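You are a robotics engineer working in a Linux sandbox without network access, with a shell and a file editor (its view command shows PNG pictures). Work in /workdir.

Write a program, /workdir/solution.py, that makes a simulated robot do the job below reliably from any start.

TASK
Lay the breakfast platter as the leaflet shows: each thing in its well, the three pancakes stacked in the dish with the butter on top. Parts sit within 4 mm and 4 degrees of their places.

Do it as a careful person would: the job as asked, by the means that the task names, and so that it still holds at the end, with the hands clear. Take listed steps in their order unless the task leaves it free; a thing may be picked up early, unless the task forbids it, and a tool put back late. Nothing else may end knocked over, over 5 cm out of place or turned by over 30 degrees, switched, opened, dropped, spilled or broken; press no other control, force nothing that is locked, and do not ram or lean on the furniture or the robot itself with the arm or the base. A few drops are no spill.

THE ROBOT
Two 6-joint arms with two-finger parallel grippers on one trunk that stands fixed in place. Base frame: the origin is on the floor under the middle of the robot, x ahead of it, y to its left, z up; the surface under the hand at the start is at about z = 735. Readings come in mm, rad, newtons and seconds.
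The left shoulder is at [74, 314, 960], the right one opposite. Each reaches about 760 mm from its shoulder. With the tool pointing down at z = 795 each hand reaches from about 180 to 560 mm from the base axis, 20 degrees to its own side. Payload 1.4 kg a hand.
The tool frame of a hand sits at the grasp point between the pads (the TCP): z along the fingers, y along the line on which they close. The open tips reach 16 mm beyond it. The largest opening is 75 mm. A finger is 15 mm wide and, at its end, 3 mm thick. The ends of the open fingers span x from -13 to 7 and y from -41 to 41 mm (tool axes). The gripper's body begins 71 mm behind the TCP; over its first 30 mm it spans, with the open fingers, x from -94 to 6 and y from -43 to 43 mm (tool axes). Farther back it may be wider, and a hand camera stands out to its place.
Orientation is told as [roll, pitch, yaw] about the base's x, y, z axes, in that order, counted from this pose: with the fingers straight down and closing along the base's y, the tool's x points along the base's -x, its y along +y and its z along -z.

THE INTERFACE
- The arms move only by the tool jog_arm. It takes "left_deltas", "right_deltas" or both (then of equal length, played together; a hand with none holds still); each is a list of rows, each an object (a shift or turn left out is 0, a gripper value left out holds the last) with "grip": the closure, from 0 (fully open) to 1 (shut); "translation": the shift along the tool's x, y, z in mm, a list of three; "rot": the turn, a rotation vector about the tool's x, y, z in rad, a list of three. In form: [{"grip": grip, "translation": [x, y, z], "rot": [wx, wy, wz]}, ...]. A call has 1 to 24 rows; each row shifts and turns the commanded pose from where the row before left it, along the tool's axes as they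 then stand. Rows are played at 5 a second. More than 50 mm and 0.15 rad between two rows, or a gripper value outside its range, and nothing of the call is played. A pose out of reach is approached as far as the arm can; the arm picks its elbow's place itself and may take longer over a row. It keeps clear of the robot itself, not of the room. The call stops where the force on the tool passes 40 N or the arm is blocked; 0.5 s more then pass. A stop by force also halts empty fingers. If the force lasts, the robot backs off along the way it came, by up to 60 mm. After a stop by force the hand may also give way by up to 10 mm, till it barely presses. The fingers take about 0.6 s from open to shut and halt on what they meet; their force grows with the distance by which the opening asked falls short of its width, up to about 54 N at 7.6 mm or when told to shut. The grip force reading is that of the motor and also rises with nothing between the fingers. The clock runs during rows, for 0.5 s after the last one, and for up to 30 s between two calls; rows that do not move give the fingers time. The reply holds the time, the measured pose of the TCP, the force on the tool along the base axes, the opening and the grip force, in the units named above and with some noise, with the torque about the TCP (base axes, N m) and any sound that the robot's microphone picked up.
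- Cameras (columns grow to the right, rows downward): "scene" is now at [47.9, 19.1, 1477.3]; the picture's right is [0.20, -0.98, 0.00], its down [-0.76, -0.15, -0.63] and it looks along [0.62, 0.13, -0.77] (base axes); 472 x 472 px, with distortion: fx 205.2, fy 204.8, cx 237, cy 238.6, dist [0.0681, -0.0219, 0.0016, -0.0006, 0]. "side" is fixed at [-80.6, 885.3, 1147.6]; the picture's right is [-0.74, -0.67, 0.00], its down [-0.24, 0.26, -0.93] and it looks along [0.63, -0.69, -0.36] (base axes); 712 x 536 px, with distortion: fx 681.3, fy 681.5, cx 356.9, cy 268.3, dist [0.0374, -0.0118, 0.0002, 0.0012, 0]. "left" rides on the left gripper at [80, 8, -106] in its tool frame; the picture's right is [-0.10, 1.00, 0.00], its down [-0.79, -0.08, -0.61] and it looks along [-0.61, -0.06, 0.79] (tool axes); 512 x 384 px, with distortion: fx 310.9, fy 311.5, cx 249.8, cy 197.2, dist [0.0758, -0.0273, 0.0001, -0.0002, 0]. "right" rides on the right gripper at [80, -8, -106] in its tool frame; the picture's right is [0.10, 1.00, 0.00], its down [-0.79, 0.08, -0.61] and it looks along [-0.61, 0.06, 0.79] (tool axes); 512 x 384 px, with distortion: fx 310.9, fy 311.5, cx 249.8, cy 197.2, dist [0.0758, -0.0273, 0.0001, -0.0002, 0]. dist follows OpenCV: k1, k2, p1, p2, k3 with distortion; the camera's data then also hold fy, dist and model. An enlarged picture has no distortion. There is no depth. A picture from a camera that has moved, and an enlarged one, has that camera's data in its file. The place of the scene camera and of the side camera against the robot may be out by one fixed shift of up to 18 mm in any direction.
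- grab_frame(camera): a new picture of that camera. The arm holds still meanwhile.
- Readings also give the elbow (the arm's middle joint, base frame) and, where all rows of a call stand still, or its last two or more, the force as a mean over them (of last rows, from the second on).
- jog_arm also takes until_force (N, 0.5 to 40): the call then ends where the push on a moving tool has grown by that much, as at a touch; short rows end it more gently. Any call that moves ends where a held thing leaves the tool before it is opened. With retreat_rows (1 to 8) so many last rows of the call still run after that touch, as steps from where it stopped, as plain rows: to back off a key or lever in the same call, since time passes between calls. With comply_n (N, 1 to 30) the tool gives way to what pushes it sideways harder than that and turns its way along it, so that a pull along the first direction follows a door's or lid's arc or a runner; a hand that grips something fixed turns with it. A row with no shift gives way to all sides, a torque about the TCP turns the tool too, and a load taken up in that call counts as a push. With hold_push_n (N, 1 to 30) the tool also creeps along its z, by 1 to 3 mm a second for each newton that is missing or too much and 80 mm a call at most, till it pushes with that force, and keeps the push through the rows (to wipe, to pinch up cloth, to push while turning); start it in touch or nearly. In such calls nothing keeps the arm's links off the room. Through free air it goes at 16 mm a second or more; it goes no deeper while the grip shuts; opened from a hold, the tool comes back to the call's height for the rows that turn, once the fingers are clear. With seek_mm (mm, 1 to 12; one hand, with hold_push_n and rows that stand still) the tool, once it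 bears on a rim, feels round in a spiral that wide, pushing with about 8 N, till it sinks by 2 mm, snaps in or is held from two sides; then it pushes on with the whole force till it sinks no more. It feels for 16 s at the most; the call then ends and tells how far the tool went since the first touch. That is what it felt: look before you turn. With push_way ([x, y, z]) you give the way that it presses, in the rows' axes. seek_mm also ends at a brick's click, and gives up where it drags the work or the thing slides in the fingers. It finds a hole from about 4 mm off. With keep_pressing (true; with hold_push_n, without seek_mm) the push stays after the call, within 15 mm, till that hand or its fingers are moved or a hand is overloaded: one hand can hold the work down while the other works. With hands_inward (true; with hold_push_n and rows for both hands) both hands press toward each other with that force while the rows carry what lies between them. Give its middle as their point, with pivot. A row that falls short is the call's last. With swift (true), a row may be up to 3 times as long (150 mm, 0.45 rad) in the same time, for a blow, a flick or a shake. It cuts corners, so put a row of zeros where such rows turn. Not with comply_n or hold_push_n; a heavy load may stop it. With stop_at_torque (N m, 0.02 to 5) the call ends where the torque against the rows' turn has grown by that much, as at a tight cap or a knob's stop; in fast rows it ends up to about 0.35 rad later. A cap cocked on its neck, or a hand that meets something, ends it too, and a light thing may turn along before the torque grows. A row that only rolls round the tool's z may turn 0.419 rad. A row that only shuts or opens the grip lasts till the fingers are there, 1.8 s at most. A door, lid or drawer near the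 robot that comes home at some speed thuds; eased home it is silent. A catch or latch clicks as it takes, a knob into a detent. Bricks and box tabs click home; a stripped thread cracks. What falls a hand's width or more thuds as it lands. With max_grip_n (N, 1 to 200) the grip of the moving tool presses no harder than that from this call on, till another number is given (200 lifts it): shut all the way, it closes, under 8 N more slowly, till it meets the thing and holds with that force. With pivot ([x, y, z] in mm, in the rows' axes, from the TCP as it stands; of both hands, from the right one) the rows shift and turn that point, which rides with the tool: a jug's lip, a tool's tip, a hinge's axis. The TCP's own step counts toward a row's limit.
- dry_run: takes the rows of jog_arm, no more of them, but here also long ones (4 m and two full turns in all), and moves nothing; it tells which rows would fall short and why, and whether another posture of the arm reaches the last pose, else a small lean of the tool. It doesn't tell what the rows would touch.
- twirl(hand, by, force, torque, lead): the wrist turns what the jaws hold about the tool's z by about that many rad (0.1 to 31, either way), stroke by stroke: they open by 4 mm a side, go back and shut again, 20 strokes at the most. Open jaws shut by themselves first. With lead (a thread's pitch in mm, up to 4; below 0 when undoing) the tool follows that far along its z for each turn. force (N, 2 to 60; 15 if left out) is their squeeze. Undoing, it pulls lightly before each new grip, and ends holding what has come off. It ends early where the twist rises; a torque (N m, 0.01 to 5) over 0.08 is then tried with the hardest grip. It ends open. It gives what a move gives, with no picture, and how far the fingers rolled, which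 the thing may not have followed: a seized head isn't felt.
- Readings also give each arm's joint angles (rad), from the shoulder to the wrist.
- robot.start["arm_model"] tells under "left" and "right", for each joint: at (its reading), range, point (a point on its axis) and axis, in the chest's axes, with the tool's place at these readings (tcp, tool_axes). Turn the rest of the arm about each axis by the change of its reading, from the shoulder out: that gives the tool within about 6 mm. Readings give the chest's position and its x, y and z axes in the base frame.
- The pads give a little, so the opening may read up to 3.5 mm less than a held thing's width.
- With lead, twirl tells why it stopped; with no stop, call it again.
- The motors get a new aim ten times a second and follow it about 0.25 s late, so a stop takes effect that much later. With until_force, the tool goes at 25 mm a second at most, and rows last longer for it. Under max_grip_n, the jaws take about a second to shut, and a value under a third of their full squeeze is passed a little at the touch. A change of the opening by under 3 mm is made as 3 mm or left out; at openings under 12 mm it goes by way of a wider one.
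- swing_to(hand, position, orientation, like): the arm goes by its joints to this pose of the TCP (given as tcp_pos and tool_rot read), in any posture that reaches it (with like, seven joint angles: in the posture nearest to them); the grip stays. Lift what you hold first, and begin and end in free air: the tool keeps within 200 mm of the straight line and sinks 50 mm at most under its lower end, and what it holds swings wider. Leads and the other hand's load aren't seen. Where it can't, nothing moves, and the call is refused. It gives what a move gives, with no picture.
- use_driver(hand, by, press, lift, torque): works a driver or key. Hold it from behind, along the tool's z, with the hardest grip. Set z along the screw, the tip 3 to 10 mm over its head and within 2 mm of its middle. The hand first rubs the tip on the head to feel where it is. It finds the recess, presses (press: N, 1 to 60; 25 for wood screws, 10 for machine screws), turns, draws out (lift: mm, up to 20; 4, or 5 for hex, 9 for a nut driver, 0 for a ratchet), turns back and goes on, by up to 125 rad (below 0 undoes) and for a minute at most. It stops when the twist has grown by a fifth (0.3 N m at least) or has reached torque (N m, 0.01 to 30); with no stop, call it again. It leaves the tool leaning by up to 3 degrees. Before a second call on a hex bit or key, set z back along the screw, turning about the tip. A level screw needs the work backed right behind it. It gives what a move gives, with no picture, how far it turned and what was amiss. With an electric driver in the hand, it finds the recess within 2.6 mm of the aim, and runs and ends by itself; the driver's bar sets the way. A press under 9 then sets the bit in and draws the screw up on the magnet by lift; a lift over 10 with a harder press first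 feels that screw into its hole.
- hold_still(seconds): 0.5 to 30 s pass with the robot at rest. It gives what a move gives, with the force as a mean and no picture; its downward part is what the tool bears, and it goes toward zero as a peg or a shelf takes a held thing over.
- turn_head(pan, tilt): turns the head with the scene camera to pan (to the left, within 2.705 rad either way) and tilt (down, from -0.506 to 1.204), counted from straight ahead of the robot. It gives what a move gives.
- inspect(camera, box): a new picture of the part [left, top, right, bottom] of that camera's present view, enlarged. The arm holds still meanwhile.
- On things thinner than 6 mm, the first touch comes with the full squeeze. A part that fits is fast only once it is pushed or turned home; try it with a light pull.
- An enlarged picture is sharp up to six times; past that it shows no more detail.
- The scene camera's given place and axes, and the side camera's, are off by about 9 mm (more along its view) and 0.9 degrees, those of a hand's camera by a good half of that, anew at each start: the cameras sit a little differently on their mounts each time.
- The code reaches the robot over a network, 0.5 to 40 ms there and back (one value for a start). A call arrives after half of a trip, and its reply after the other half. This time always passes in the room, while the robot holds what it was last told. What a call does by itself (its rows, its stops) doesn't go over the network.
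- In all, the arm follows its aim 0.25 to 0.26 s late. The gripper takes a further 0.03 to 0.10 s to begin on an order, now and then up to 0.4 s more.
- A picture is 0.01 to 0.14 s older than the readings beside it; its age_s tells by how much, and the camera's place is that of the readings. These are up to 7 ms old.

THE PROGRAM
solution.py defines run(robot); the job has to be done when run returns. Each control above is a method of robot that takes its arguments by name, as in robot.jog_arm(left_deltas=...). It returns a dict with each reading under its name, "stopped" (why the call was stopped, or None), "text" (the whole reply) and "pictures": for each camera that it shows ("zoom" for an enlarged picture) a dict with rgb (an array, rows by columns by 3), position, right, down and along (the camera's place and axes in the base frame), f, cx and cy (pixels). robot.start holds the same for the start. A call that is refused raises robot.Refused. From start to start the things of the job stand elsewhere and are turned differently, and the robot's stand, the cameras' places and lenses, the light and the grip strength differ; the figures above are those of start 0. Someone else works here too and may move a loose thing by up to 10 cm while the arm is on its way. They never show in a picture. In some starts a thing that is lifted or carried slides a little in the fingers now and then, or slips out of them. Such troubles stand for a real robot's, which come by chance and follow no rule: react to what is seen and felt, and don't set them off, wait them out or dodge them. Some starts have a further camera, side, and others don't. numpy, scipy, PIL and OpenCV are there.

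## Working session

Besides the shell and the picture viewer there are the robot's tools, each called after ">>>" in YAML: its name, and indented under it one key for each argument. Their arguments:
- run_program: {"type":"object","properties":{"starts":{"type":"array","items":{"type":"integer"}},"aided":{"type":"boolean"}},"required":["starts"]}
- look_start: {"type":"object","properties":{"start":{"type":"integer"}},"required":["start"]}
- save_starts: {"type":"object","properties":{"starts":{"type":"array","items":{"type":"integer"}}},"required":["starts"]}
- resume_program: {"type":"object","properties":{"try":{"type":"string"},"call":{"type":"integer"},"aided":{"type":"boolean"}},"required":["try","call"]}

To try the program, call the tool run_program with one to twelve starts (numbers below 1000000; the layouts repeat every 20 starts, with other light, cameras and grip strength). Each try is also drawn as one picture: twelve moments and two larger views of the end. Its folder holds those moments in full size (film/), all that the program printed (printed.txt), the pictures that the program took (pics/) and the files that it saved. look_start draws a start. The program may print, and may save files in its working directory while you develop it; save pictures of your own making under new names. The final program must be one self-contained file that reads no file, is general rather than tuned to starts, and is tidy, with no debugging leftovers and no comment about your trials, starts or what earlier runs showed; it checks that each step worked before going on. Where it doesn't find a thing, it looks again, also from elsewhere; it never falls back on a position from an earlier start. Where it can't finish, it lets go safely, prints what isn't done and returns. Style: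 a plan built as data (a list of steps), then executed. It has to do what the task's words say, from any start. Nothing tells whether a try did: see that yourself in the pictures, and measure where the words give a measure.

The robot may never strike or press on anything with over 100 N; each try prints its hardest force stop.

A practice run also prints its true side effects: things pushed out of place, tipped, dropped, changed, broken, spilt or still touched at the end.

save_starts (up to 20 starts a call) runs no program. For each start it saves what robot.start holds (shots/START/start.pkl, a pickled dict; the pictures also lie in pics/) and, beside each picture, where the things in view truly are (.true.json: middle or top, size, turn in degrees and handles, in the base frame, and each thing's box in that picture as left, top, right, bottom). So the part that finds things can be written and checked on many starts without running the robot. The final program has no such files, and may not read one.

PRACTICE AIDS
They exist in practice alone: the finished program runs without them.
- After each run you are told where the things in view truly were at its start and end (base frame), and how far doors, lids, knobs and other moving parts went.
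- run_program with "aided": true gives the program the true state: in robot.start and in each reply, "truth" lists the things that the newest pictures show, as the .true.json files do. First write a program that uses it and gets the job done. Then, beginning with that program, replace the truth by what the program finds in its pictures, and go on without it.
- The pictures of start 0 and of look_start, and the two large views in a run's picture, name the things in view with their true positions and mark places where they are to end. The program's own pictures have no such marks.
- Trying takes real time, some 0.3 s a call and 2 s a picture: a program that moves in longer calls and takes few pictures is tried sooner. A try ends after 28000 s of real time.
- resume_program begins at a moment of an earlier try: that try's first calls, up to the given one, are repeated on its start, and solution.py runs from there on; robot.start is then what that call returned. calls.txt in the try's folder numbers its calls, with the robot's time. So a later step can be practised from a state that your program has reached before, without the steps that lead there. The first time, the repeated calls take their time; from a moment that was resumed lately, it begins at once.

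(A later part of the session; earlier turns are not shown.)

>>> run_program:
  starts: [1,18,2,3]
  aided: true

```text
start 1: the program ran to its end; ended at 1046 s after 618 calls; force stops 0; side effects: none; picture: runs/019_start1/film.png
truly, at the start (base frame, mm): breakfast platter middle [415.0, 25.0, 742.0], turned -90.0 degrees; blue pancake dish middle [497.0, 385.0, 756.0], turned -48.0 degrees; mini pancake middle [347.0, 433.0, 755.0], turned -93.0 degrees; mini pancake middle [336.0, 341.0, 755.0], turned -23.0 degrees; mini pancake middle [261.0, 487.0, 754.0], turned -85.0 degrees; butter cube middle [246.0, 271.0, 750.0], turned 105.0 degrees; white egg cup middle [431.0, 250.0, 762.0], turned 62.0 degrees; boiled egg middle [340.0, 221.0, 763.0], turned 46.0 degrees; blue coffee cup middle [515.0, -236.0, 772.0], turned -122.0 degrees; corked syrup cruet middle [390.0, -387.0, 788.0], turned 31.0 degrees; white jam pot middle [547.0, -414.0, 763.0], turned -60.0 degrees; jam pot lid middle [322.0, -392.0, 756.0], turned 85.0 degrees; rolled red napkin middle [341.0, -206.0, 759.0], turned -92.0 degrees; dessert fork middle [339.0, -266.0, 751.0], turned -90.0 degrees; egg spoon middle [337.0, -322.0, 751.0], turned -94.0 degrees; green prep board middle [400.0, -296.0, 739.0], turned -92.0 degrees
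truly, at the end (base frame, mm): breakfast platter middle [415.0, 25.0, 742.0], turned -90.0 degrees; blue pancake dish middle [375.0, 26.0, 758.0], turned 166.0 degrees; mini pancake middle [375.0, 27.0, 787.0], turned -19.0 degrees; mini pancake middle [375.0, 28.0, 763.0], turned -7.0 degrees; mini pancake middle [373.0, 28.0, 811.0], turned 45.0 degrees; butter cube middle [373.0, 27.0, 830.0], turned 90.0 degrees; white egg cup middle [476.0, -110.0, 764.0], turned 127.0 degrees; boiled egg middle [476.0, -110.0, 801.0], turned 110.0 degrees; blue coffee cup middle [352.0, -126.0, 774.0], turned -90.0 degrees; corked syrup cruet middle [488.0, -18.0, 790.0], turned 102.0 degrees; white jam pot middle [488.0, 64.0, 765.0], turned 42.0 degrees; jam pot lid middle [488.0, 65.0, 792.0], turned -168.0 degrees; rolled red napkin middle [395.0, 169.0, 761.0], turned -90.0 degrees; dessert fork middle [386.0, 119.0, 755.0], turned -91.0 degrees; egg spoon middle [387.0, -62.0, 753.0], turned -90.0 degrees; green prep board middle [381.0, 357.0, 746.0], turned -93.0 degrees
spoon: the spoon cannot be put there the way it is held
pot: no way to move the lid
pot: no way to move the lid
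Not in its place: pot

start 18: the program ran to its end; ended at 1015 s after 582 calls; force stops 0; side effects: none; picture: runs/019_start18/film.png
truly, at the start (base frame, mm): breakfast platter middle [422.0, -23.0, 742.0], turned -89.0 degrees; blue pancake dish middle [531.0, 354.0, 756.0], turned -99.0 degrees; mini pancake middle [395.0, 380.0, 755.0], turned 89.0 degrees; mini pancake middle [302.0, 268.0, 755.0], turned -36.0 degrees; mini pancake middle [287.0, 435.0, 753.0], turned 163.0 degrees; butter cube middle [246.0, 198.0, 750.0], turned -159.0 degrees; white egg cup middle [395.0, 198.0, 762.0], turned 85.0 degrees; boiled egg middle [402.0, 124.0, 772.0], turned 71.0 degrees; blue coffee cup middle [525.0, -287.0, 772.0], turned 165.0 degrees; corked syrup cruet middle [518.0, -375.0, 788.0], turned -88.0 degrees; white jam pot middle [496.0, -485.0, 761.0], turned -39.0 degrees; jam pot lid middle [359.0, -454.0, 756.0], turned 37.0 degrees; rolled red napkin middle [330.0, -274.0, 759.0], turned -88.0 degrees; dessert fork middle [332.0, -334.0, 751.0], turned -86.0 degrees; egg spoon middle [334.0, -390.0, 751.0], turned -90.0 degrees; green prep board middle [395.0, -360.0, 739.0], turned -88.0 degrees
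truly, at the end (base frame, mm): breakfast platter middle [422.0, -23.0, 742.0], turned -89.0 degrees; blue pancake dish middle [381.0, -25.0, 758.0], turned -87.0 degrees; mini pancake middle [379.0, -24.0, 787.0], turned -136.0 degrees; mini pancake middle [381.0, -26.0, 763.0], turned 87.0 degrees; mini pancake middle [381.0, -25.0, 811.0], turned -69.0 degrees; butter cube middle [381.0, -25.0, 830.0], turned -89.0 degrees; white egg cup middle [488.0, -156.0, 764.0], turned 71.0 degrees; boiled egg middle [488.0, -156.0, 801.0], turned 95.0 degrees; blue coffee cup middle [362.0, -174.0, 774.0], turned -87.0 degrees; corked syrup cruet middle [497.0, -65.0, 790.0], turned 139.0 degrees; white jam pot middle [494.0, 18.0, 765.0], turned 34.0 degrees; jam pot lid middle [495.0, 18.0, 792.0], turned 32.0 degrees; rolled red napkin middle [400.0, 123.0, 761.0], turned -89.0 degrees; dessert fork middle [390.0, 69.0, 753.0], turned -89.0 degrees; egg spoon middle [396.0, -113.0, 753.0], turned -90.0 degrees; green prep board middle [395.0, -360.0, 739.0], turned -88.0 degrees
napkin: the napkin does not get over its place
The platter is laid.

start 2: the program ran to its end; ended at 1555 s after 922 calls; force stops 0; side effects: none; picture: runs/019_start2/film.png
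truly, at the start (base frame, mm): breakfast platter middle [413.0, 66.0, 742.0], turned -90.0 degrees; blue pancake dish middle [489.0, 510.0, 756.0], turned 67.0 degrees; mini pancake middle [357.0, 477.0, 755.0], turned -90.0 degrees; mini pancake middle [350.0, 385.0, 755.0], turned -20.0 degrees; mini pancake middle [261.0, 503.0, 755.0], turned 27.0 degrees; butter cube middle [270.0, 368.0, 750.0], turned -80.0 degrees; white egg cup middle [458.0, 344.0, 762.0], turned -178.0 degrees; boiled egg middle [580.0, 197.0, 755.0], turned -79.0 degrees; blue coffee cup middle [511.0, -196.0, 772.0], turned 175.0 degrees; corked syrup cruet middle [469.0, -281.0, 788.0], turned -21.0 degrees; white jam pot middle [542.0, -358.0, 763.0], turned 86.0 degrees; jam pot lid middle [304.0, -361.0, 756.0], turned -66.0 degrees; rolled red napkin middle [297.0, -175.0, 759.0], turned -94.0 degrees; dessert fork middle [327.0, -227.0, 751.0], turned -88.0 degrees; egg spoon middle [327.0, -283.0, 751.0], turned -92.0 degrees; green prep board middle [395.0, 403.0, 746.0], turned -90.0 degrees
truly, at the end (base frame, mm): breakfast platter middle [413.0, 66.0, 742.0], turned -90.0 degrees; blue pancake dish middle [374.0, 67.0, 758.0], turned 63.0 degrees; mini pancake middle [373.0, 66.0, 787.0], turned -91.0 degrees; mini pancake middle [374.0, 67.0, 763.0], turned -18.0 degrees; mini pancake middle [373.0, 67.0, 811.0], turned -1.0 degrees; butter cube middle [373.0, 67.0, 830.0], turned 90.0 degrees; white egg cup middle [476.0, -68.0, 764.0], turned 176.0 degrees; boiled egg middle [475.0, -68.0, 800.0], turned -32.0 degrees; blue coffee cup middle [351.0, -83.0, 774.0], turned -90.0 degrees; corked syrup cruet middle [487.0, 23.0, 790.0], turned 35.0 degrees; white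 jam pot middle [487.0, 107.0, 765.0], turned -167.0 degrees; jam pot lid middle [487.0, 107.0, 792.0], turned 34.0 degrees; rolled red napkin middle [391.0, 211.0, 761.0], turned -90.0 degrees; dessert fork middle [383.0, 160.0, 753.0], turned -90.0 degrees; egg spoon middle [386.0, -22.0, 753.0], turned -90.0 degrees; green prep board middle [395.0, 403.0, 746.0], turned -90.0 degrees
spoon: the spoon cannot be put there the way it is held
spoon: the spoon cannot be put there the way it is held
spoon: the spoon cannot be put there the way it is held
spoon: the spoon cannot be put there the way it is held
spoon: the spoon cannot be put there the way it is held
spoon: the spoon cannot be put there the way it is held
The platter is laid.

start 3: the program ran to its end; ended at 1707 s after 930 calls; force stops 0; side effects: none; picture: runs/019_start3/film.png
truly, at the start (base frame, mm): breakfast platter middle [465.0, 75.0, 742.0], turned -90.0 degrees; blue pancake dish middle [562.0, 459.0, 756.0], turned 156.0 degrees; mini pancake middle [409.0, 492.0, 755.0], turned 91.0 degrees; mini pancake middle [380.0, 339.0, 755.0], turned 163.0 degrees; mini pancake middle [301.0, 503.0, 755.0], turned 152.0 degrees; butter cube middle [270.0, 347.0, 747.0], turned -100.0 degrees; white egg cup middle [501.0, 301.0, 762.0], turned -13.0 degrees; boiled egg middle [296.0, 266.0, 755.0], turned -94.0 degrees; blue coffee cup middle [557.0, -186.0, 772.0], turned -117.0 degrees; corked syrup cruet middle [499.0, -284.0, 788.0], turned -177.0 degrees; white jam pot middle [591.0, -350.0, 763.0], turned -43.0 degrees; jam pot lid middle [363.0, -361.0, 756.0], turned 126.0 degrees; rolled red napkin middle [381.0, -170.0, 759.0], turned -87.0 degrees; dessert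 fork middle [384.0, -230.0, 751.0], turned -85.0 degrees; egg spoon middle [386.0, -286.0, 751.0], turned -89.0 degrees; wooden crank knob middle [560.0, -540.0, 753.0], turned -90.0 degrees
truly, at the end (base frame, mm): breakfast platter middle [465.0, 75.0, 742.0], turned -90.0 degrees; blue pancake dish middle [424.0, 76.0, 758.0], turned 52.0 degrees; mini pancake middle [423.0, 74.0, 787.0], turned -129.0 degrees; mini pancake middle [425.0, 76.0, 763.0], turned 165.0 degrees; mini pancake middle [425.0, 73.0, 811.0], turned 166.0 degrees; butter cube middle [424.0, 73.0, 830.0], turned 0.0 degrees; white egg cup middle [526.0, -60.0, 764.0], turned 46.0 degrees; boiled egg middle [526.0, -60.0, 800.0], turned 16.0 degrees; blue coffee cup middle [402.0, -76.0, 774.0], turned -91.0 degrees; corked syrup cruet middle [538.0, 32.0, 790.0], turned -110.0 degrees; white jam pot middle [538.0, 114.0, 765.0], turned -171.0 degrees; jam pot lid middle [538.0, 114.0, 792.0], turned -108.0 degrees; rolled red napkin middle [446.0, 222.0, 762.0], turned -90.0 degrees; dessert fork middle [438.0, 169.0, 753.0], turned -90.0 degrees; egg spoon middle [435.0, -13.0, 753.0], turned -90.0 degrees; green prep board middle [445.0, 403.0, 746.0], turned -90.0 degrees
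pot: the pot does not get over its place
egg: the left arm stopped: stopped in row 6 (left hand): the held thing left the tool; the commanded pose is now the measured one
spoon: the fingers did not get down around the spoon
spoon: the right arm stopped: stopped in row 12 (right hand): the held thing left the tool; the commanded pose is now the measured one
egg cup: the egg is not where it was
egg cup: no way to move the egg cup
egg cup: no way to move the egg
Not in its place: egg cup, egg
```

```bash
cd /workdir; cat dev/src/l_job.py dev/src/k_plan.py
```

```text
# ---------------------------------------------------------------- doing the job

HEAD_TILT = 1.05
SEARCH_ORDER = ('dish', 'cup', 'napkin', 'pot', 'lid', 'egg cup', 'pancake', 'butter', 'spoon', 'fork', 'cruet', 'egg')
ROUNDS, TRIES = 3, 7
# Where to try for a close fit, in mm along and across the fingers' pads; the first and the last are dead on.
PECKS = np.array([(0, 0), (1.7, 0), (-1.7, 0), (.8, 1.5), (-.8, -1.5), (-.8, 1.5), (.8, -1.5), (0, 0)])
PADS = np.array([0, 0, 8.])


def log(*a): pass


class Job:
    def __init__(self, robot):
        self.robot, self.world, self.head = robot, None, np.eye(4)
        self.arms = {hand: Arm(robot, hand) for hand in SIDES}
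        self.models = {hand: arm.model for hand, arm in self.arms.items()}
        self.steps = [replace(step) for step in PLAN]

    # -- getting ready

    def park(self, arm):
        if not arm.parked:
            side = SIDES[arm.hand]
            T = arm.model.base() @ pose(rot_z(.9 * side) @ DOWN, (220, 540 * side, 980))
            if self.world is None:
                arm.follow([crossing(arm.model, arm.tool, T, False)])
            else:
                arm.travel(T, Room(self.world), margin=25)
            arm.parked = True

    def use(self, hand):
        """Hand out an arm, with the other one out of its way."""
        self.park(next(arm for arm in self.arms.values() if arm.hand != hand))
        return self.arms[hand]

    def overview(self):
        """The whole table in one sharp picture from the head."""
        for arm in self.arms.values():
            self.park(arm)
        lens = self.robot.start['pictures']['scene']
        size = int(.62 * lens['f'])
        corners = [(int(lens['cx'] + i * (size - 4)), int(lens['cy'] + .42 * lens['f'] - j * (size - 4)))
                   for j in (1, 1.6) for i in (-1.5, -.5, .5)]
        view = mosaic([View(self.robot.inspect(camera='scene', box=[u, v, u + size, v + size])['pictures']['zoom'], 'scene')
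                       for u, v in corners])
        view.pose, view.slack = self.head @ view.told, 1.5
        return view

    def prepare(self):
        self.robot.turn_head(pan=0., tilt=HEAD_TILT)
        for _ in range(3):
            view = self.overview()
            fit = fit_platter(view, search_platter(view, pose(p=(430, 0, PLATTER_TOP)), 200, 15 * DEG), (6, 4, 3, 2, 1.5, 1, 1))
            if fit.match[0] > .7:
                break
        else:
            raise Trouble('the platter is not to be seen')
        centre = view.on_plane(view.project(fit.pose[:3, 3]), PLATTER_TOP)
        self.world = world = World(pose(rot_z(heading(fit.pose)), centre))
        self.head = world.platter @ inverse(fit.pose)
        view.pose = self.head @ view.told
        world.slab.pose = shifted(world.slab.pose, view.pose[:3, 3] - view.told[:3, 3])
        world.wood['scene'] = wood_tone(view, world.platter)
        world.find_boards(view)
        world.find_leaflet(view)
        world.things = sorted((Thing(step.kind) for step in self.steps), key=lambda thing: SEARCH_ORDER.index(thing.kind))
        for thing in world.things:
            self.spot(thing, view)
        world.find_clutter(view)
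        for hand in SIDES:
            self.calibrate(self.use(hand))
        world.slab.pose = pose(p=SLAB_CENTRE + np.mean([model.values[0, :3] for model in self.models.values()], 0))

    def calibrate(self, arm, count=10):
        """Learn the arm's errors from pictures of the platter, taken in postures as unlike as can be."""
        world, room = self.world, Room(self.world)
        spots = apply(world.platter, np.array([(0., 0, 0), (-40, 90, 0), (-40, -90, 0), (40, 90, 0), (40, -90, 0)]))
        options = [viewpoints(arm.model, room, spot, 265, tilts((0, 1), (18, 6), (36, 10)), 45) for spot in spots]
        T, q, cost = (np.concatenate(column) for column in zip(*options))
        q, novelty, waiting, tones = q * (2, 1.5, 1, 1, 1.5, .7), 2 - cost + T[:, 2, 2] * -.1, [], []
        for _ in range(count + 6):
            chosen = novelty.argmax()
            novelty = np.minimum(novelty, np.linalg.norm(q - q[chosen], axis=1) - .3 * cost)
            novelty[chosen] = -np.inf
            arm.travel(T[chosen], room, FULL_OPENING, 45)
            waiting.append((arm.look(), arm.joints, arm.aim - arm.joints))
            for sighting in waiting[::-1]:
                view, joints, drive = sighting
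                view.pose = arm.model.tool(joints, drive) @ arm.model.mount()
                view.blockers = []
                fit = fit_platter(view, search_platter(view, world.platter, 60, 9 * DEG), (8, 6, 5, 4, 3, 2, 1.5, 1, .7))
                if fit.match[0] < .75 or fit.sight[0] < .2:
                    break
                waiting.pop()
                tones.append(wood_tone(view, fit.pose))
                log('cal', arm.hand, fit.pose[:3, 3] - world.platter[:3, 3])
                lever = np.eye(6)
                lever[:3, 3:] = np.cross(np.eye(3), view.pose[:3, 3] - fit.pose[:3, 3])
                arm.model.learn(joints, drive, world.platter @ inverse(fit.pose) @ view.pose, lever.T @ fit.information @ lever)
            if len(tones) >= count:
                break
        if len(tones) < 5:
            raise Trouble(f'the {arm.hand} camera does not make out the platter')
        world.wood[arm.hand] = np.median(tones, 0)

    # -- finding and measuring

    def spot(self, thing, view):
        """Search a picture for a lost thing."""
        world = self.world
        world.mark_wells(view)
        fit = world.search(thing, view)
        if fit is not None and fit.grade > .3:
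            fit = world.refine(thing, fit.pose, [view])
        log('spot', thing.kind, fit)
        if fit is not None and fit.grade > FOUND:
            view.slack = 2.
            thing.pose, thing.views = fit.pose, [view]
        return thing.pose is not None

    def survey(self):
        """See from the head whether all is where it is thought to be; look closer at what is not, and search for what is lost."""
        world, view = self.world, self.overview()
        fit = self.platter_in(view)
        if fit is not None:
            self.follow_platter(fit.pose)
            view.pose = world.platter @ inverse(fit.pose) @ view.pose
        world.mark_wells(view)
        for thing in sorted(world.others(), key=lambda thing: -thing.pose[2, 3]):
            if not world.confirms(thing, view):
                with suppress(Trouble):
                    self.measure(thing, self.look_at(thing.pose[:3, 3], 210, thing))
        for thing in world.things:
            if thing.pose is None:
                self.spot(thing, view)

    def find(self, thing):
        """Look for a lost thing from the head, then with the hands' cameras, nearest to where it last was first."""
        self.survey()
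        x, y = self.world.platter[:2, 3]
        spots = [np.array([max(x + dx, 200), y + dy, BOARD_TOP]) for dx in (-170, 10, 170) for dy in range(-450, 451, 180)]
        origin = np.array([0, y + 400 * (1 if thing.kind in LEFT_KINDS else -1), 0]) if thing.last_seen is None else thing.last_seen
        for spot in sorted(spots + [origin] * (thing.last_seen is not None), key=lambda spot: np.linalg.norm((spot - origin)[:2])):
            if thing.pose is None:
                with suppress(Trouble):
                    self.spot(thing, self.look_at(np.r_[spot[:2], BOARD_TOP], 300))
        if thing.pose is None:
            thing.mirages = []
            raise Hopeless(f'the {thing.kind} is nowhere to be seen')

    def look_at(self, point, distance, thing=None, unlike=()):
        """A hand's picture of a point or a thing: from above, or from a direction unlike those of some earlier pictures."""
        world, room, best = self.world, Room(self.world), (np.inf,)
        leans = np.array(tilts((0, 1), (15, 6), (30, 10), (45, 12), (58, 14)))
        ways = leans[:, :, 2]
        costs = 3 * (np.max([(ways @ unit(view.pose[:3, 3] - point)) ** 2 for view in unlike], 0) if unlike else 1 - ways[:, 2])
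        if thing is not None:
            surface = apply(thing.pose, thing.shape.points[:60])
            costs += [-6 * unhidden(eye, surface, world.hiding(eye, point, thing.shape.radius, thing)).mean() for eye in point + distance * ways]
        for hand, arm in self.arms.items():
            T, _, cost = viewpoints(arm.model, room, point, distance, leans)
            cost += .6 * arm.parked + costs[(((T @ arm.model.mount())[:, :3, 3] - point) @ ways.T).argmax(1)]
            if len(cost) and cost.min() < best[0]:
                best = (cost.min(), hand, T[cost.argmin()])
        if not np.isfinite(best[0]):
            raise Trouble('no camera can get there')
        arm = self.use(best[1])
        arm.travel(best[2], room, FULL_OPENING)
        view = arm.look()
        self.anchor(arm, view)
        return view

    def platter_in(self, view):
        """The fit of the platter in a picture; None if too little of it shows."""
        world, reaches = self.world, (5, 4, 3, 2, 1.5, 1, .7)
        hiding = view.blockers + [thing.triangles() for thing in world.others() if world.on_platter(thing.pose, 60)]
        if view.sees(apply(world.platter, PLATTER_EDGES[0]), hiding).sum() < 30:
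            return None
        fit = fit_platter(view, world.platter, reaches, hiding, lambda T: pull_toward(T, world.platter, 2.5, .25 * DEG))
        if fit.match[0] > .55:
            return fit
        start = search_platter(view, world.platter, 110, 21 * DEG)
        other = fit_platter(view, start, reaches, view.blockers, lambda T: pull_toward(T, start, 3, .6 * DEG))
        log('platter?', fit.match, other.match, (other.pose - world.platter)[:3, 3])
        return other if other.match[0] > .7 else None

    def follow_platter(self, T):
        change = twist_between(self.world.platter, T, T[:3, 3])
        log('anchor', change[:3], change[3:] / DEG)
        if np.linalg.norm(change[:2]) > 5 or abs(change[5]) > 1.2 * DEG:
            self.world.move_platter(T)

    def anchor(self, arm, view):
        """Where a hand's picture shows the platter, let that correct the hand's pose, or the platter's if it has moved."""
        fit = self.platter_in(view)
        if fit is not None:
            self.follow_platter(fit.pose)
            correction = self.world.platter @ inverse(fit.pose)
            arm.offset, view.pose = correction @ arm.offset, correction @ view.pose
            view.blockers = [apply(correction, triangles) for triangles in view.blockers]
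            if arm.load is not None:
                arm.load.pose = arm.tool @ arm.held

    def measure(self, thing, view):
        """Bring a thing's pose up to date with a hand's picture of it."""
        world = self.world
        world.mark_wells(view)
        fit = world.locate(thing, view)
        if fit.grade < .4:
            log('missing', thing, fit)
            if [earlier.camera for earlier in thing.views] == ['scene']:
                thing.mirages.append(thing.pose[:3, 3])
            thing.lose()
            raise Trouble(f'the {thing.kind} is not where it was')
        views = thing.views[-2:] + [view]
        joint = world.refine(thing, fit.pose, views)
        if len(views) > 1 and (joint.match[-1] < fit.match[0] - .15 or min(joint.match) < .4):
            views = [view]
            joint = world.refine(thing, fit.pose, views)
        log('measure', thing, joint)
        view.slack = 1.5
        thing.pose, thing.views = joint.pose, views

    def study(self, egg):
        """One picture does not tell which way an egg points: take more, from other sides."""
        for _ in range(3):
            if sum(view.camera != 'scene' for view in egg.views) < 3:
                self.measure(egg, self.look_at(egg.pose[:3, 3], 190, egg, egg.views))

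    def measure_held(self, arm, view):
        """Measure how the load sits in the fingers."""
        world, thing, tool, expected = self.world, arm.load, arm.tool, arm.load.pose
        pads, axes = apply(tool, PADS), tool[:3, :3]
        shape = thing.shape.squeezed(arm.held[1, :3], min((arm.opening + 1) / 56, 1)) if thing.kind in SQUASH else thing.shape
        world.mark_wells(view)

        def fit_from(start, give=1.):
            def prior(T):
                leeway = np.array([1.5 * give, .8, .8 * give, DEG, 2.5 * DEG * give, DEG])
                weights, lever = np.kron(np.eye(2), axes.T) / leeway[:, None], np.eye(6)
                lever[:3, 3:] = np.cross(np.eye(3), T[:3, 3] - pads)
                return weights @ lever, weights @ twist_between(T, start, pads)
            return world.fit(thing, start, [view], (4, 3, 2, 1.5, 1, 1), prior, shape, fussy=.15)
        fit = fit_from(expected)
        if fit.grade < LIKELY:
            slips = [np.r_[axes @ (x, 0, 0) - z * UP, axes[:, 1] * a * DEG] for x in (-5, 0, 5) for z in (0, 6) for a in (-24, -12, 0, 12, 24)]
            other = best_of(fit_from(twisted(expected, slip, pads), 2.) for slip in slips)
            fit = other if other.merit > fit.merit + .15 and other.grade > .6 else fit
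        change = twist_between(expected, fit.pose, pads)
        log('held', thing, fit, change[:3] @ axes, change[3:] @ axes / DEG)
        if fit.grade > .3:
            thing.pose, arm.held = fit.pose, inverse(tool) @ fit.pose

    # -- moving things

    def below(self, step):
        """The step whose thing this step's thing rests on, if any."""
        earlier = [other for other in self.steps[:self.steps.index(step)] if other.well == step.well]
        return earlier[-1] if earlier else None

    def place_of(self, step):
        return self.world.platter @ step.seat

    def goal(self, step):
        """Where to let go: what goes into or onto another thing follows that thing's small offset."""
        T, below = shifted(self.place_of(step), step.let_go * UP), self.below(step)
        if below is not None:
            share = .5 if step.well == 'dish' else 1.
            T = shifted(T, share * (below.thing.pose - self.place_of(below))[:3, 3] * (1, 1, 0))
        return T

    def error(self, step):
        """How far a step's thing is from its place: a shift in mm and a turn in degrees."""
        T, place = step.thing.pose, self.place_of(step)
        if step.kind in ('napkin', 'pancake'):
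            angle = np.arccos(min(abs(T[:3, 2] @ place[:3, 2]), 1))
        else:
            angle = angle_between(T, place @ symmetries(step.kind, 360)).min()
        return (T - place)[:3, 3], angle / DEG

    def done(self, step):
        if step.thing is None or step.thing.pose is None:
            return False
        shift, angle = self.error(step)
        return np.linalg.norm(shift) < 3.2 and angle < 3.2

    def hover(self, arm, T, room, least, opening):
        """A pose above T at which the hand is clear of everything."""
        for height in range(least, 200, 10):
            above = within_reach(arm.model, shifted(T, height * way_out(T)))
            if room.hand_gap(arm.hand, posture(arm.model, above)[0], above, opening, 6) > 10:
                break
        return above

    def approach(self, thing, step):
        """Plan a move, and look at its thing from over the grasp until the plan stands; None if no move is needed after all."""
        world, ready = self.world, None
        for _ in range(5):
            if thing.kind == 'egg':
                self.study(thing)
            if thing is step.thing and self.done(step):
                return None
            move = plan_move(world, self.models, thing, self.goal(step) if thing is step.thing else None, ready)
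            arm, T = self.use(move.hand), thing.pose @ move.grasp
            if ready and ready[0] == move.hand and arm.near(T, .3, 30):
                return move
            room = Room(world)
            arm.travel(self.hover(arm, T, room, 55, FULL_OPENING), room, FULL_OPENING)
            view, ready = arm.look(), (move.hand, arm.tool)
            if world.on_platter(thing.pose):
                self.anchor(arm, view)
            self.measure(thing, view)
        raise Trouble(f'no steady view of the {thing.kind}')

    def pick(self, thing, move):
        """Close the fingers on a thing and lift it; return the tool's pose at the grasp."""
        world, arm, T = self.world, self.arms[move.hand], thing.pose @ move.grasp
        room, q = Room(world, thing), posture(arm.model, T)[0]
        choices = [(min(move.width + spare, FULL_OPENING), margin) for spare, margin in ((22, 6), (18, 3), (13, 2), (9, 2))]
        opening = next((width for width, margin in choices if room.hand_gap(arm.hand, q, T, width, margin) > .8), move.width + 7)
        world.failures.append((arm.hand, T))
        above = self.hover(arm, T, Room(world), 20, opening)
        arm.go_straight(above, closure(opening))
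        arm.settle(above, PADS, 1.5, 5, tries=3)
        arm.go_straight(shifted(T, 2 * way_out(T)))
        miss = arm.settle(T, PADS, 1.1, 1.1, 1.5 * DEG, 6)
        if np.linalg.norm(miss) > 5:
            raise Trouble(f'the fingers did not get down around the {thing.kind}')
        arm.shut(GRASPS[thing.kind].force)
        log('pick', thing.kind, move.hand, move.cost, move.final, 'tilt', np.arccos(-T[2, 2]) / DEG, 'open', opening, 'miss', miss, 'opening', arm.opening, arm.reply[arm.hand + '_finger_force'])
        thing.views = []
        if not -SQUASH.get(thing.kind, 5.5) < arm.opening - move.width < 6:
            raise Trouble(f'the fingers did not close on the {thing.kind} as expected')
        off, T = inverse(arm.tool) @ T, arm.tool
        arm.load, arm.held = thing, pose(rot_y(turn_of(off)[1]), off[:3, 3] * (1, 0, 1)) @ move.held
        arm.rise(25)
        world.failures.pop()
        return T

    def release_pose(self, arm, target, room, steady):
        """The tool's pose that brings the load to a target, or to just above it.

        The load is turned as suits the arm best, and if `steady`, as little as may be.
        """
        T = target @ symmetries(arm.load.kind, 72) @ inverse(arm.held)
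        T = np.concatenate([shifted(T, lift * UP) for lift in (0, 1.5, 3, 5)])
        cost = strain(arm.model, T, arm.opening, room) + 1.5 * (T[:, 2, 3] - T[0, 2, 3])
        cost += steady * np.minimum(4 * angle_between(arm.tool, T), 2)
        if not np.isfinite(cost).any():
            raise Trouble(f'the {arm.load.kind} cannot be put there the way it is held')
        return T[cost.argmin()]

    def deliver(self, arm, target, step=None):
        """Carry the load to a resting place or to a step's goal, measure how it hangs over that, and set it down."""
        looks, sinks = 0, step.sinks if step else 0
        for _ in range(7):
            room = Room(self.world, arm.load)
            T = self.release_pose(arm, self.goal(step) if step else target, room, looks > 0)
            if not (looks and arm.near(T, .2, 20)):
                arm.travel(shifted(T, 32 * UP), room)
                looks = 1
            elif looks == 1 and step:
                arm.go_straight(shifted(T, (sinks + 8) * UP))
                looks = 2
            else:
                return self.lower(arm, T, sinks)
            view = arm.look()
            self.anchor(arm, view)
            self.measure_held(arm, view)
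        raise Trouble(f'the {arm.load.kind} does not stay put in the fingers')

    def lower(self, arm, T, sinks):
        """Lower the load until the tool is at T; if it stays on the rim of a close fit, lift it and try beside that."""
        load = apply(T @ arm.held, arm.load.shape.vertices)
        foot = apply(inverse(T), np.r_[(T @ arm.held)[:2, 3], load[:, 2].min()])
        across = unit(T[:3, 1] * (1, 1, 0))
        twist = DEG * (1 if arm.load.shape.radius > 60 else 1.6)
        self.world.failures.append((arm.hand, T))
        if arm.miss(T, foot)[2] < -sinks - 14:
            arm.go_straight(shifted(T, (sinks + 7) * UP))
        for x, y in PECKS:
            aim = shifted(T, x * np.cross(across, UP) + y * across)
            miss = arm.settle(shifted(aim, (sinks + 3.5) * UP), foot, .6, 1.3, twist)
            if np.linalg.norm(miss) > 6:
                raise Trouble(f'the {arm.load.kind} does not get over its place')
            log('above', miss)
            miss = arm.set_down(aim, foot)
            log('down', miss)
            if miss[2] > -3 or sinks < WELL_DEPTH:
                break
        self.world.failures.pop()
        arm.relax()

    def put(self, move, step, origin, grasp):
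        """Set the load down as planned; failing that, back where it came from. Then let go and see where it is."""
        arm, thing = self.arms[move.hand], self.arms[move.hand].load
        for target, goal_of in ((move.target, step if move.final else None), (origin, None)):
            try:
                self.deliver(arm, target, goal_of)
                break
            except Trouble as trouble:
                if arm.load is None:
                    raise
                print(f'{step.kind}: {trouble}')
                self.world.failures.append((arm.hand, grasp))
                arm.rise(20)
        else:
            arm.travel(shifted(grasp, 25 * UP), Room(self.world, thing))
            arm.go_straight(grasp)
        self.let_go(arm)
        view = arm.look()
        self.anchor(arm, view)
        self.measure(thing, view)
        if thing.kind == 'egg':
            self.study(thing)

    def let_go(self, arm):
        """Open the fingers as far as there is room, and take the hand up and away."""
        thing, T, width = arm.load, arm.tool, max(arm.opening, GRASPS[arm.load.kind].width.min())
        thing.pose, room = T @ arm.held, Room(self.world, thing)
        spare = next((spare for spare in (16, 12, 8) if room.hand_gap(arm.hand, arm.q, shifted(T, 3 * UP), width + spare, 3) > .8), 6)
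        arm.open(width + spare)
        log('opened', spare, (arm.tool - T)[:3, 3])
        arm.go_straight(self.hover(arm, T, Room(self.world), 70 if thing.shape.radius > 60 else 55, FULL_OPENING))
        arm.open(FULL_OPENING)

    def in_the_way(self, step):
        """The topmost thing, if any, that lies on this step's thing or on its place."""
        supports = [other.thing for other in self.steps[:self.steps.index(step)] if other.well == step.well]
        thing, found = step.thing, []
        for T, level in ((thing.pose, thing.pose[2, 3]), (self.place_of(step), 0)):
            covered = np.zeros(GRID.shape[0] * GRID.shape[1], bool)
            covered[cells(apply(T, thing.shape.points))] = True
            found += [other for other in self.world.others(thing) if other not in supports
                      and other.pose[2, 3] > level and covered[cells(other.points())].sum() > 120]
        return max(found, key=lambda other: other.pose[2, 3], default=None)

    def assign(self, step):
        """Give a step the nearest thing of its kind that no earlier step has."""
        taken, place = [other.thing for other in self.steps[:self.steps.index(step)]], self.place_of(step)
        free = [thing for thing in self.world.things if thing.kind == step.kind and thing not in taken]
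        step.thing = min(free, key=lambda thing: np.inf if thing.pose is None else np.linalg.norm((thing.pose - place)[:3, 3]))
        step.thing.seat = step.seat

    def carry_out(self, step):
        """Work on a step until its thing is measured to be in its place."""
        below = self.below(step)
        for _ in range(TRIES):
            self.assign(step)
            if self.done(step) or (below is not None and not self.done(below)):
                return
            try:
                if step.thing.pose is None:
                    self.find(step.thing)
                    continue
                thing = self.in_the_way(step) or step.thing
                move = self.approach(thing, step)
                if move is not None:
                    origin = thing.pose
                    self.put(move, step, origin, self.pick(thing, move))
                log('error', step.kind, *self.error(step))
            except Trouble as trouble:
                print(f'{step.kind}: {trouble}')
                self.recover()
                if isinstance(trouble, Hopeless):
                    return

    def recover(self):
        """Free the hands and bring them into open air; a load is first lowered onto what is under it."""
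        for arm in self.arms.values():
            if not arm.parked:
                with suppress(Trouble):
                    if arm.load is not None:
                        thing, bottom = arm.load, apply(arm.tool @ arm.held, arm.load.shape.points)
                        arm.go_straight(shifted(arm.tool, -max(Room(self.world, thing).gap(bottom, 0), 0) * UP))
                        thing.pose = arm.tool @ arm.held
                with suppress(Trouble):
                    arm.open(min(arm.opening + 14, FULL_OPENING))
                    arm.rise(60)

    def lay(self):
        """Go through the plan, and again if a look at the whole shows that something is amiss."""
        for _ in range(ROUNDS):
            for step in self.steps:
                self.carry_out(step)
            with suppress(Trouble):
                self.survey()
            if all(self.done(step) for step in self.steps):
                break

    def finish(self):
        self.recover()
        for arm in self.arms.values():
            with suppress(Trouble):
                self.park(arm)
        undone = [step.kind for step in self.steps if not self.done(step)]
        print('Not in its place: ' + ', '.join(undone) if undone else 'The platter is laid.')


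SQUASH = {'pancake': 12}      # how far soft food gives between the pads
LEFT_KINDS = ('dish', 'pancake', 'butter', 'egg cup', 'egg')


def symmetries(kind, steps):
    """Turns about a thing's own axis that make no difference to the job."""
    count = len(GRASPS[kind].poses)
    return pose(rot_z(around(steps if count > 4 else count)))


def run(robot):
    job = Job(robot)
    try:
        job.prepare()
        job.lay()
    except (Trouble, robot.Refused) as trouble:
        print(f'Giving up: {trouble}')
    job.finish()


# ---------------------------------------------------------------- the plan

@dataclass(eq=False)
class Step:
    """Put a thing of this kind over the middle of a well or slot."""
    kind: str
    well: str
    height: float = 0.          # of its bottom above the well's floor
    sinks: float = 0.           # how far it goes into a close fit
    let_go: float = 0.          # how far above its place it is let go; below zero, it is pressed home
    attitude: np.ndarray = field(default_factory=lambda: np.eye(3))
    thing: Thing = None

    @property
    def seat(self):
        """The thing's place in the platter's frame."""
        x, y = {**ROUND_WELLS, **SLOTS}[self.well][:2]
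        return pose(self.attitude, (x, y, self.height - WELL_DEPTH - (SHAPES[self.kind].vertices @ self.attitude[2]).min()))


PLAN = [
    Step('dish', 'dish', sinks=WELL_DEPTH, let_go=-.5),
    Step('pancake', 'dish', 6),
    Step('pancake', 'dish', 30),
    Step('pancake', 'dish', 54),
    Step('butter', 'dish', 77.7),
    Step('egg cup', 'egg cup', sinks=WELL_DEPTH, let_go=-.5),
    Step('cruet', 'cruet', sinks=WELL_DEPTH, let_go=-.5),
    Step('pot', 'pot', sinks=WELL_DEPTH, let_go=-.5),
    Step('egg', 'egg cup', 28.2, let_go=-1.5),
    Step('lid', 'pot', 33.8, sinks=6, let_go=-.5),
    Step('cup', 'cup', sinks=WELL_DEPTH, let_go=-.5, attitude=rot_z(-np.pi / 2)),
    Step('napkin', 'napkin', sinks=2, attitude=rot_y(np.pi / 2)),
    Step('spoon', 'spoon', sinks=3, let_go=2),
    Step('fork', 'fork', sinks=3, let_go=2),
]
```

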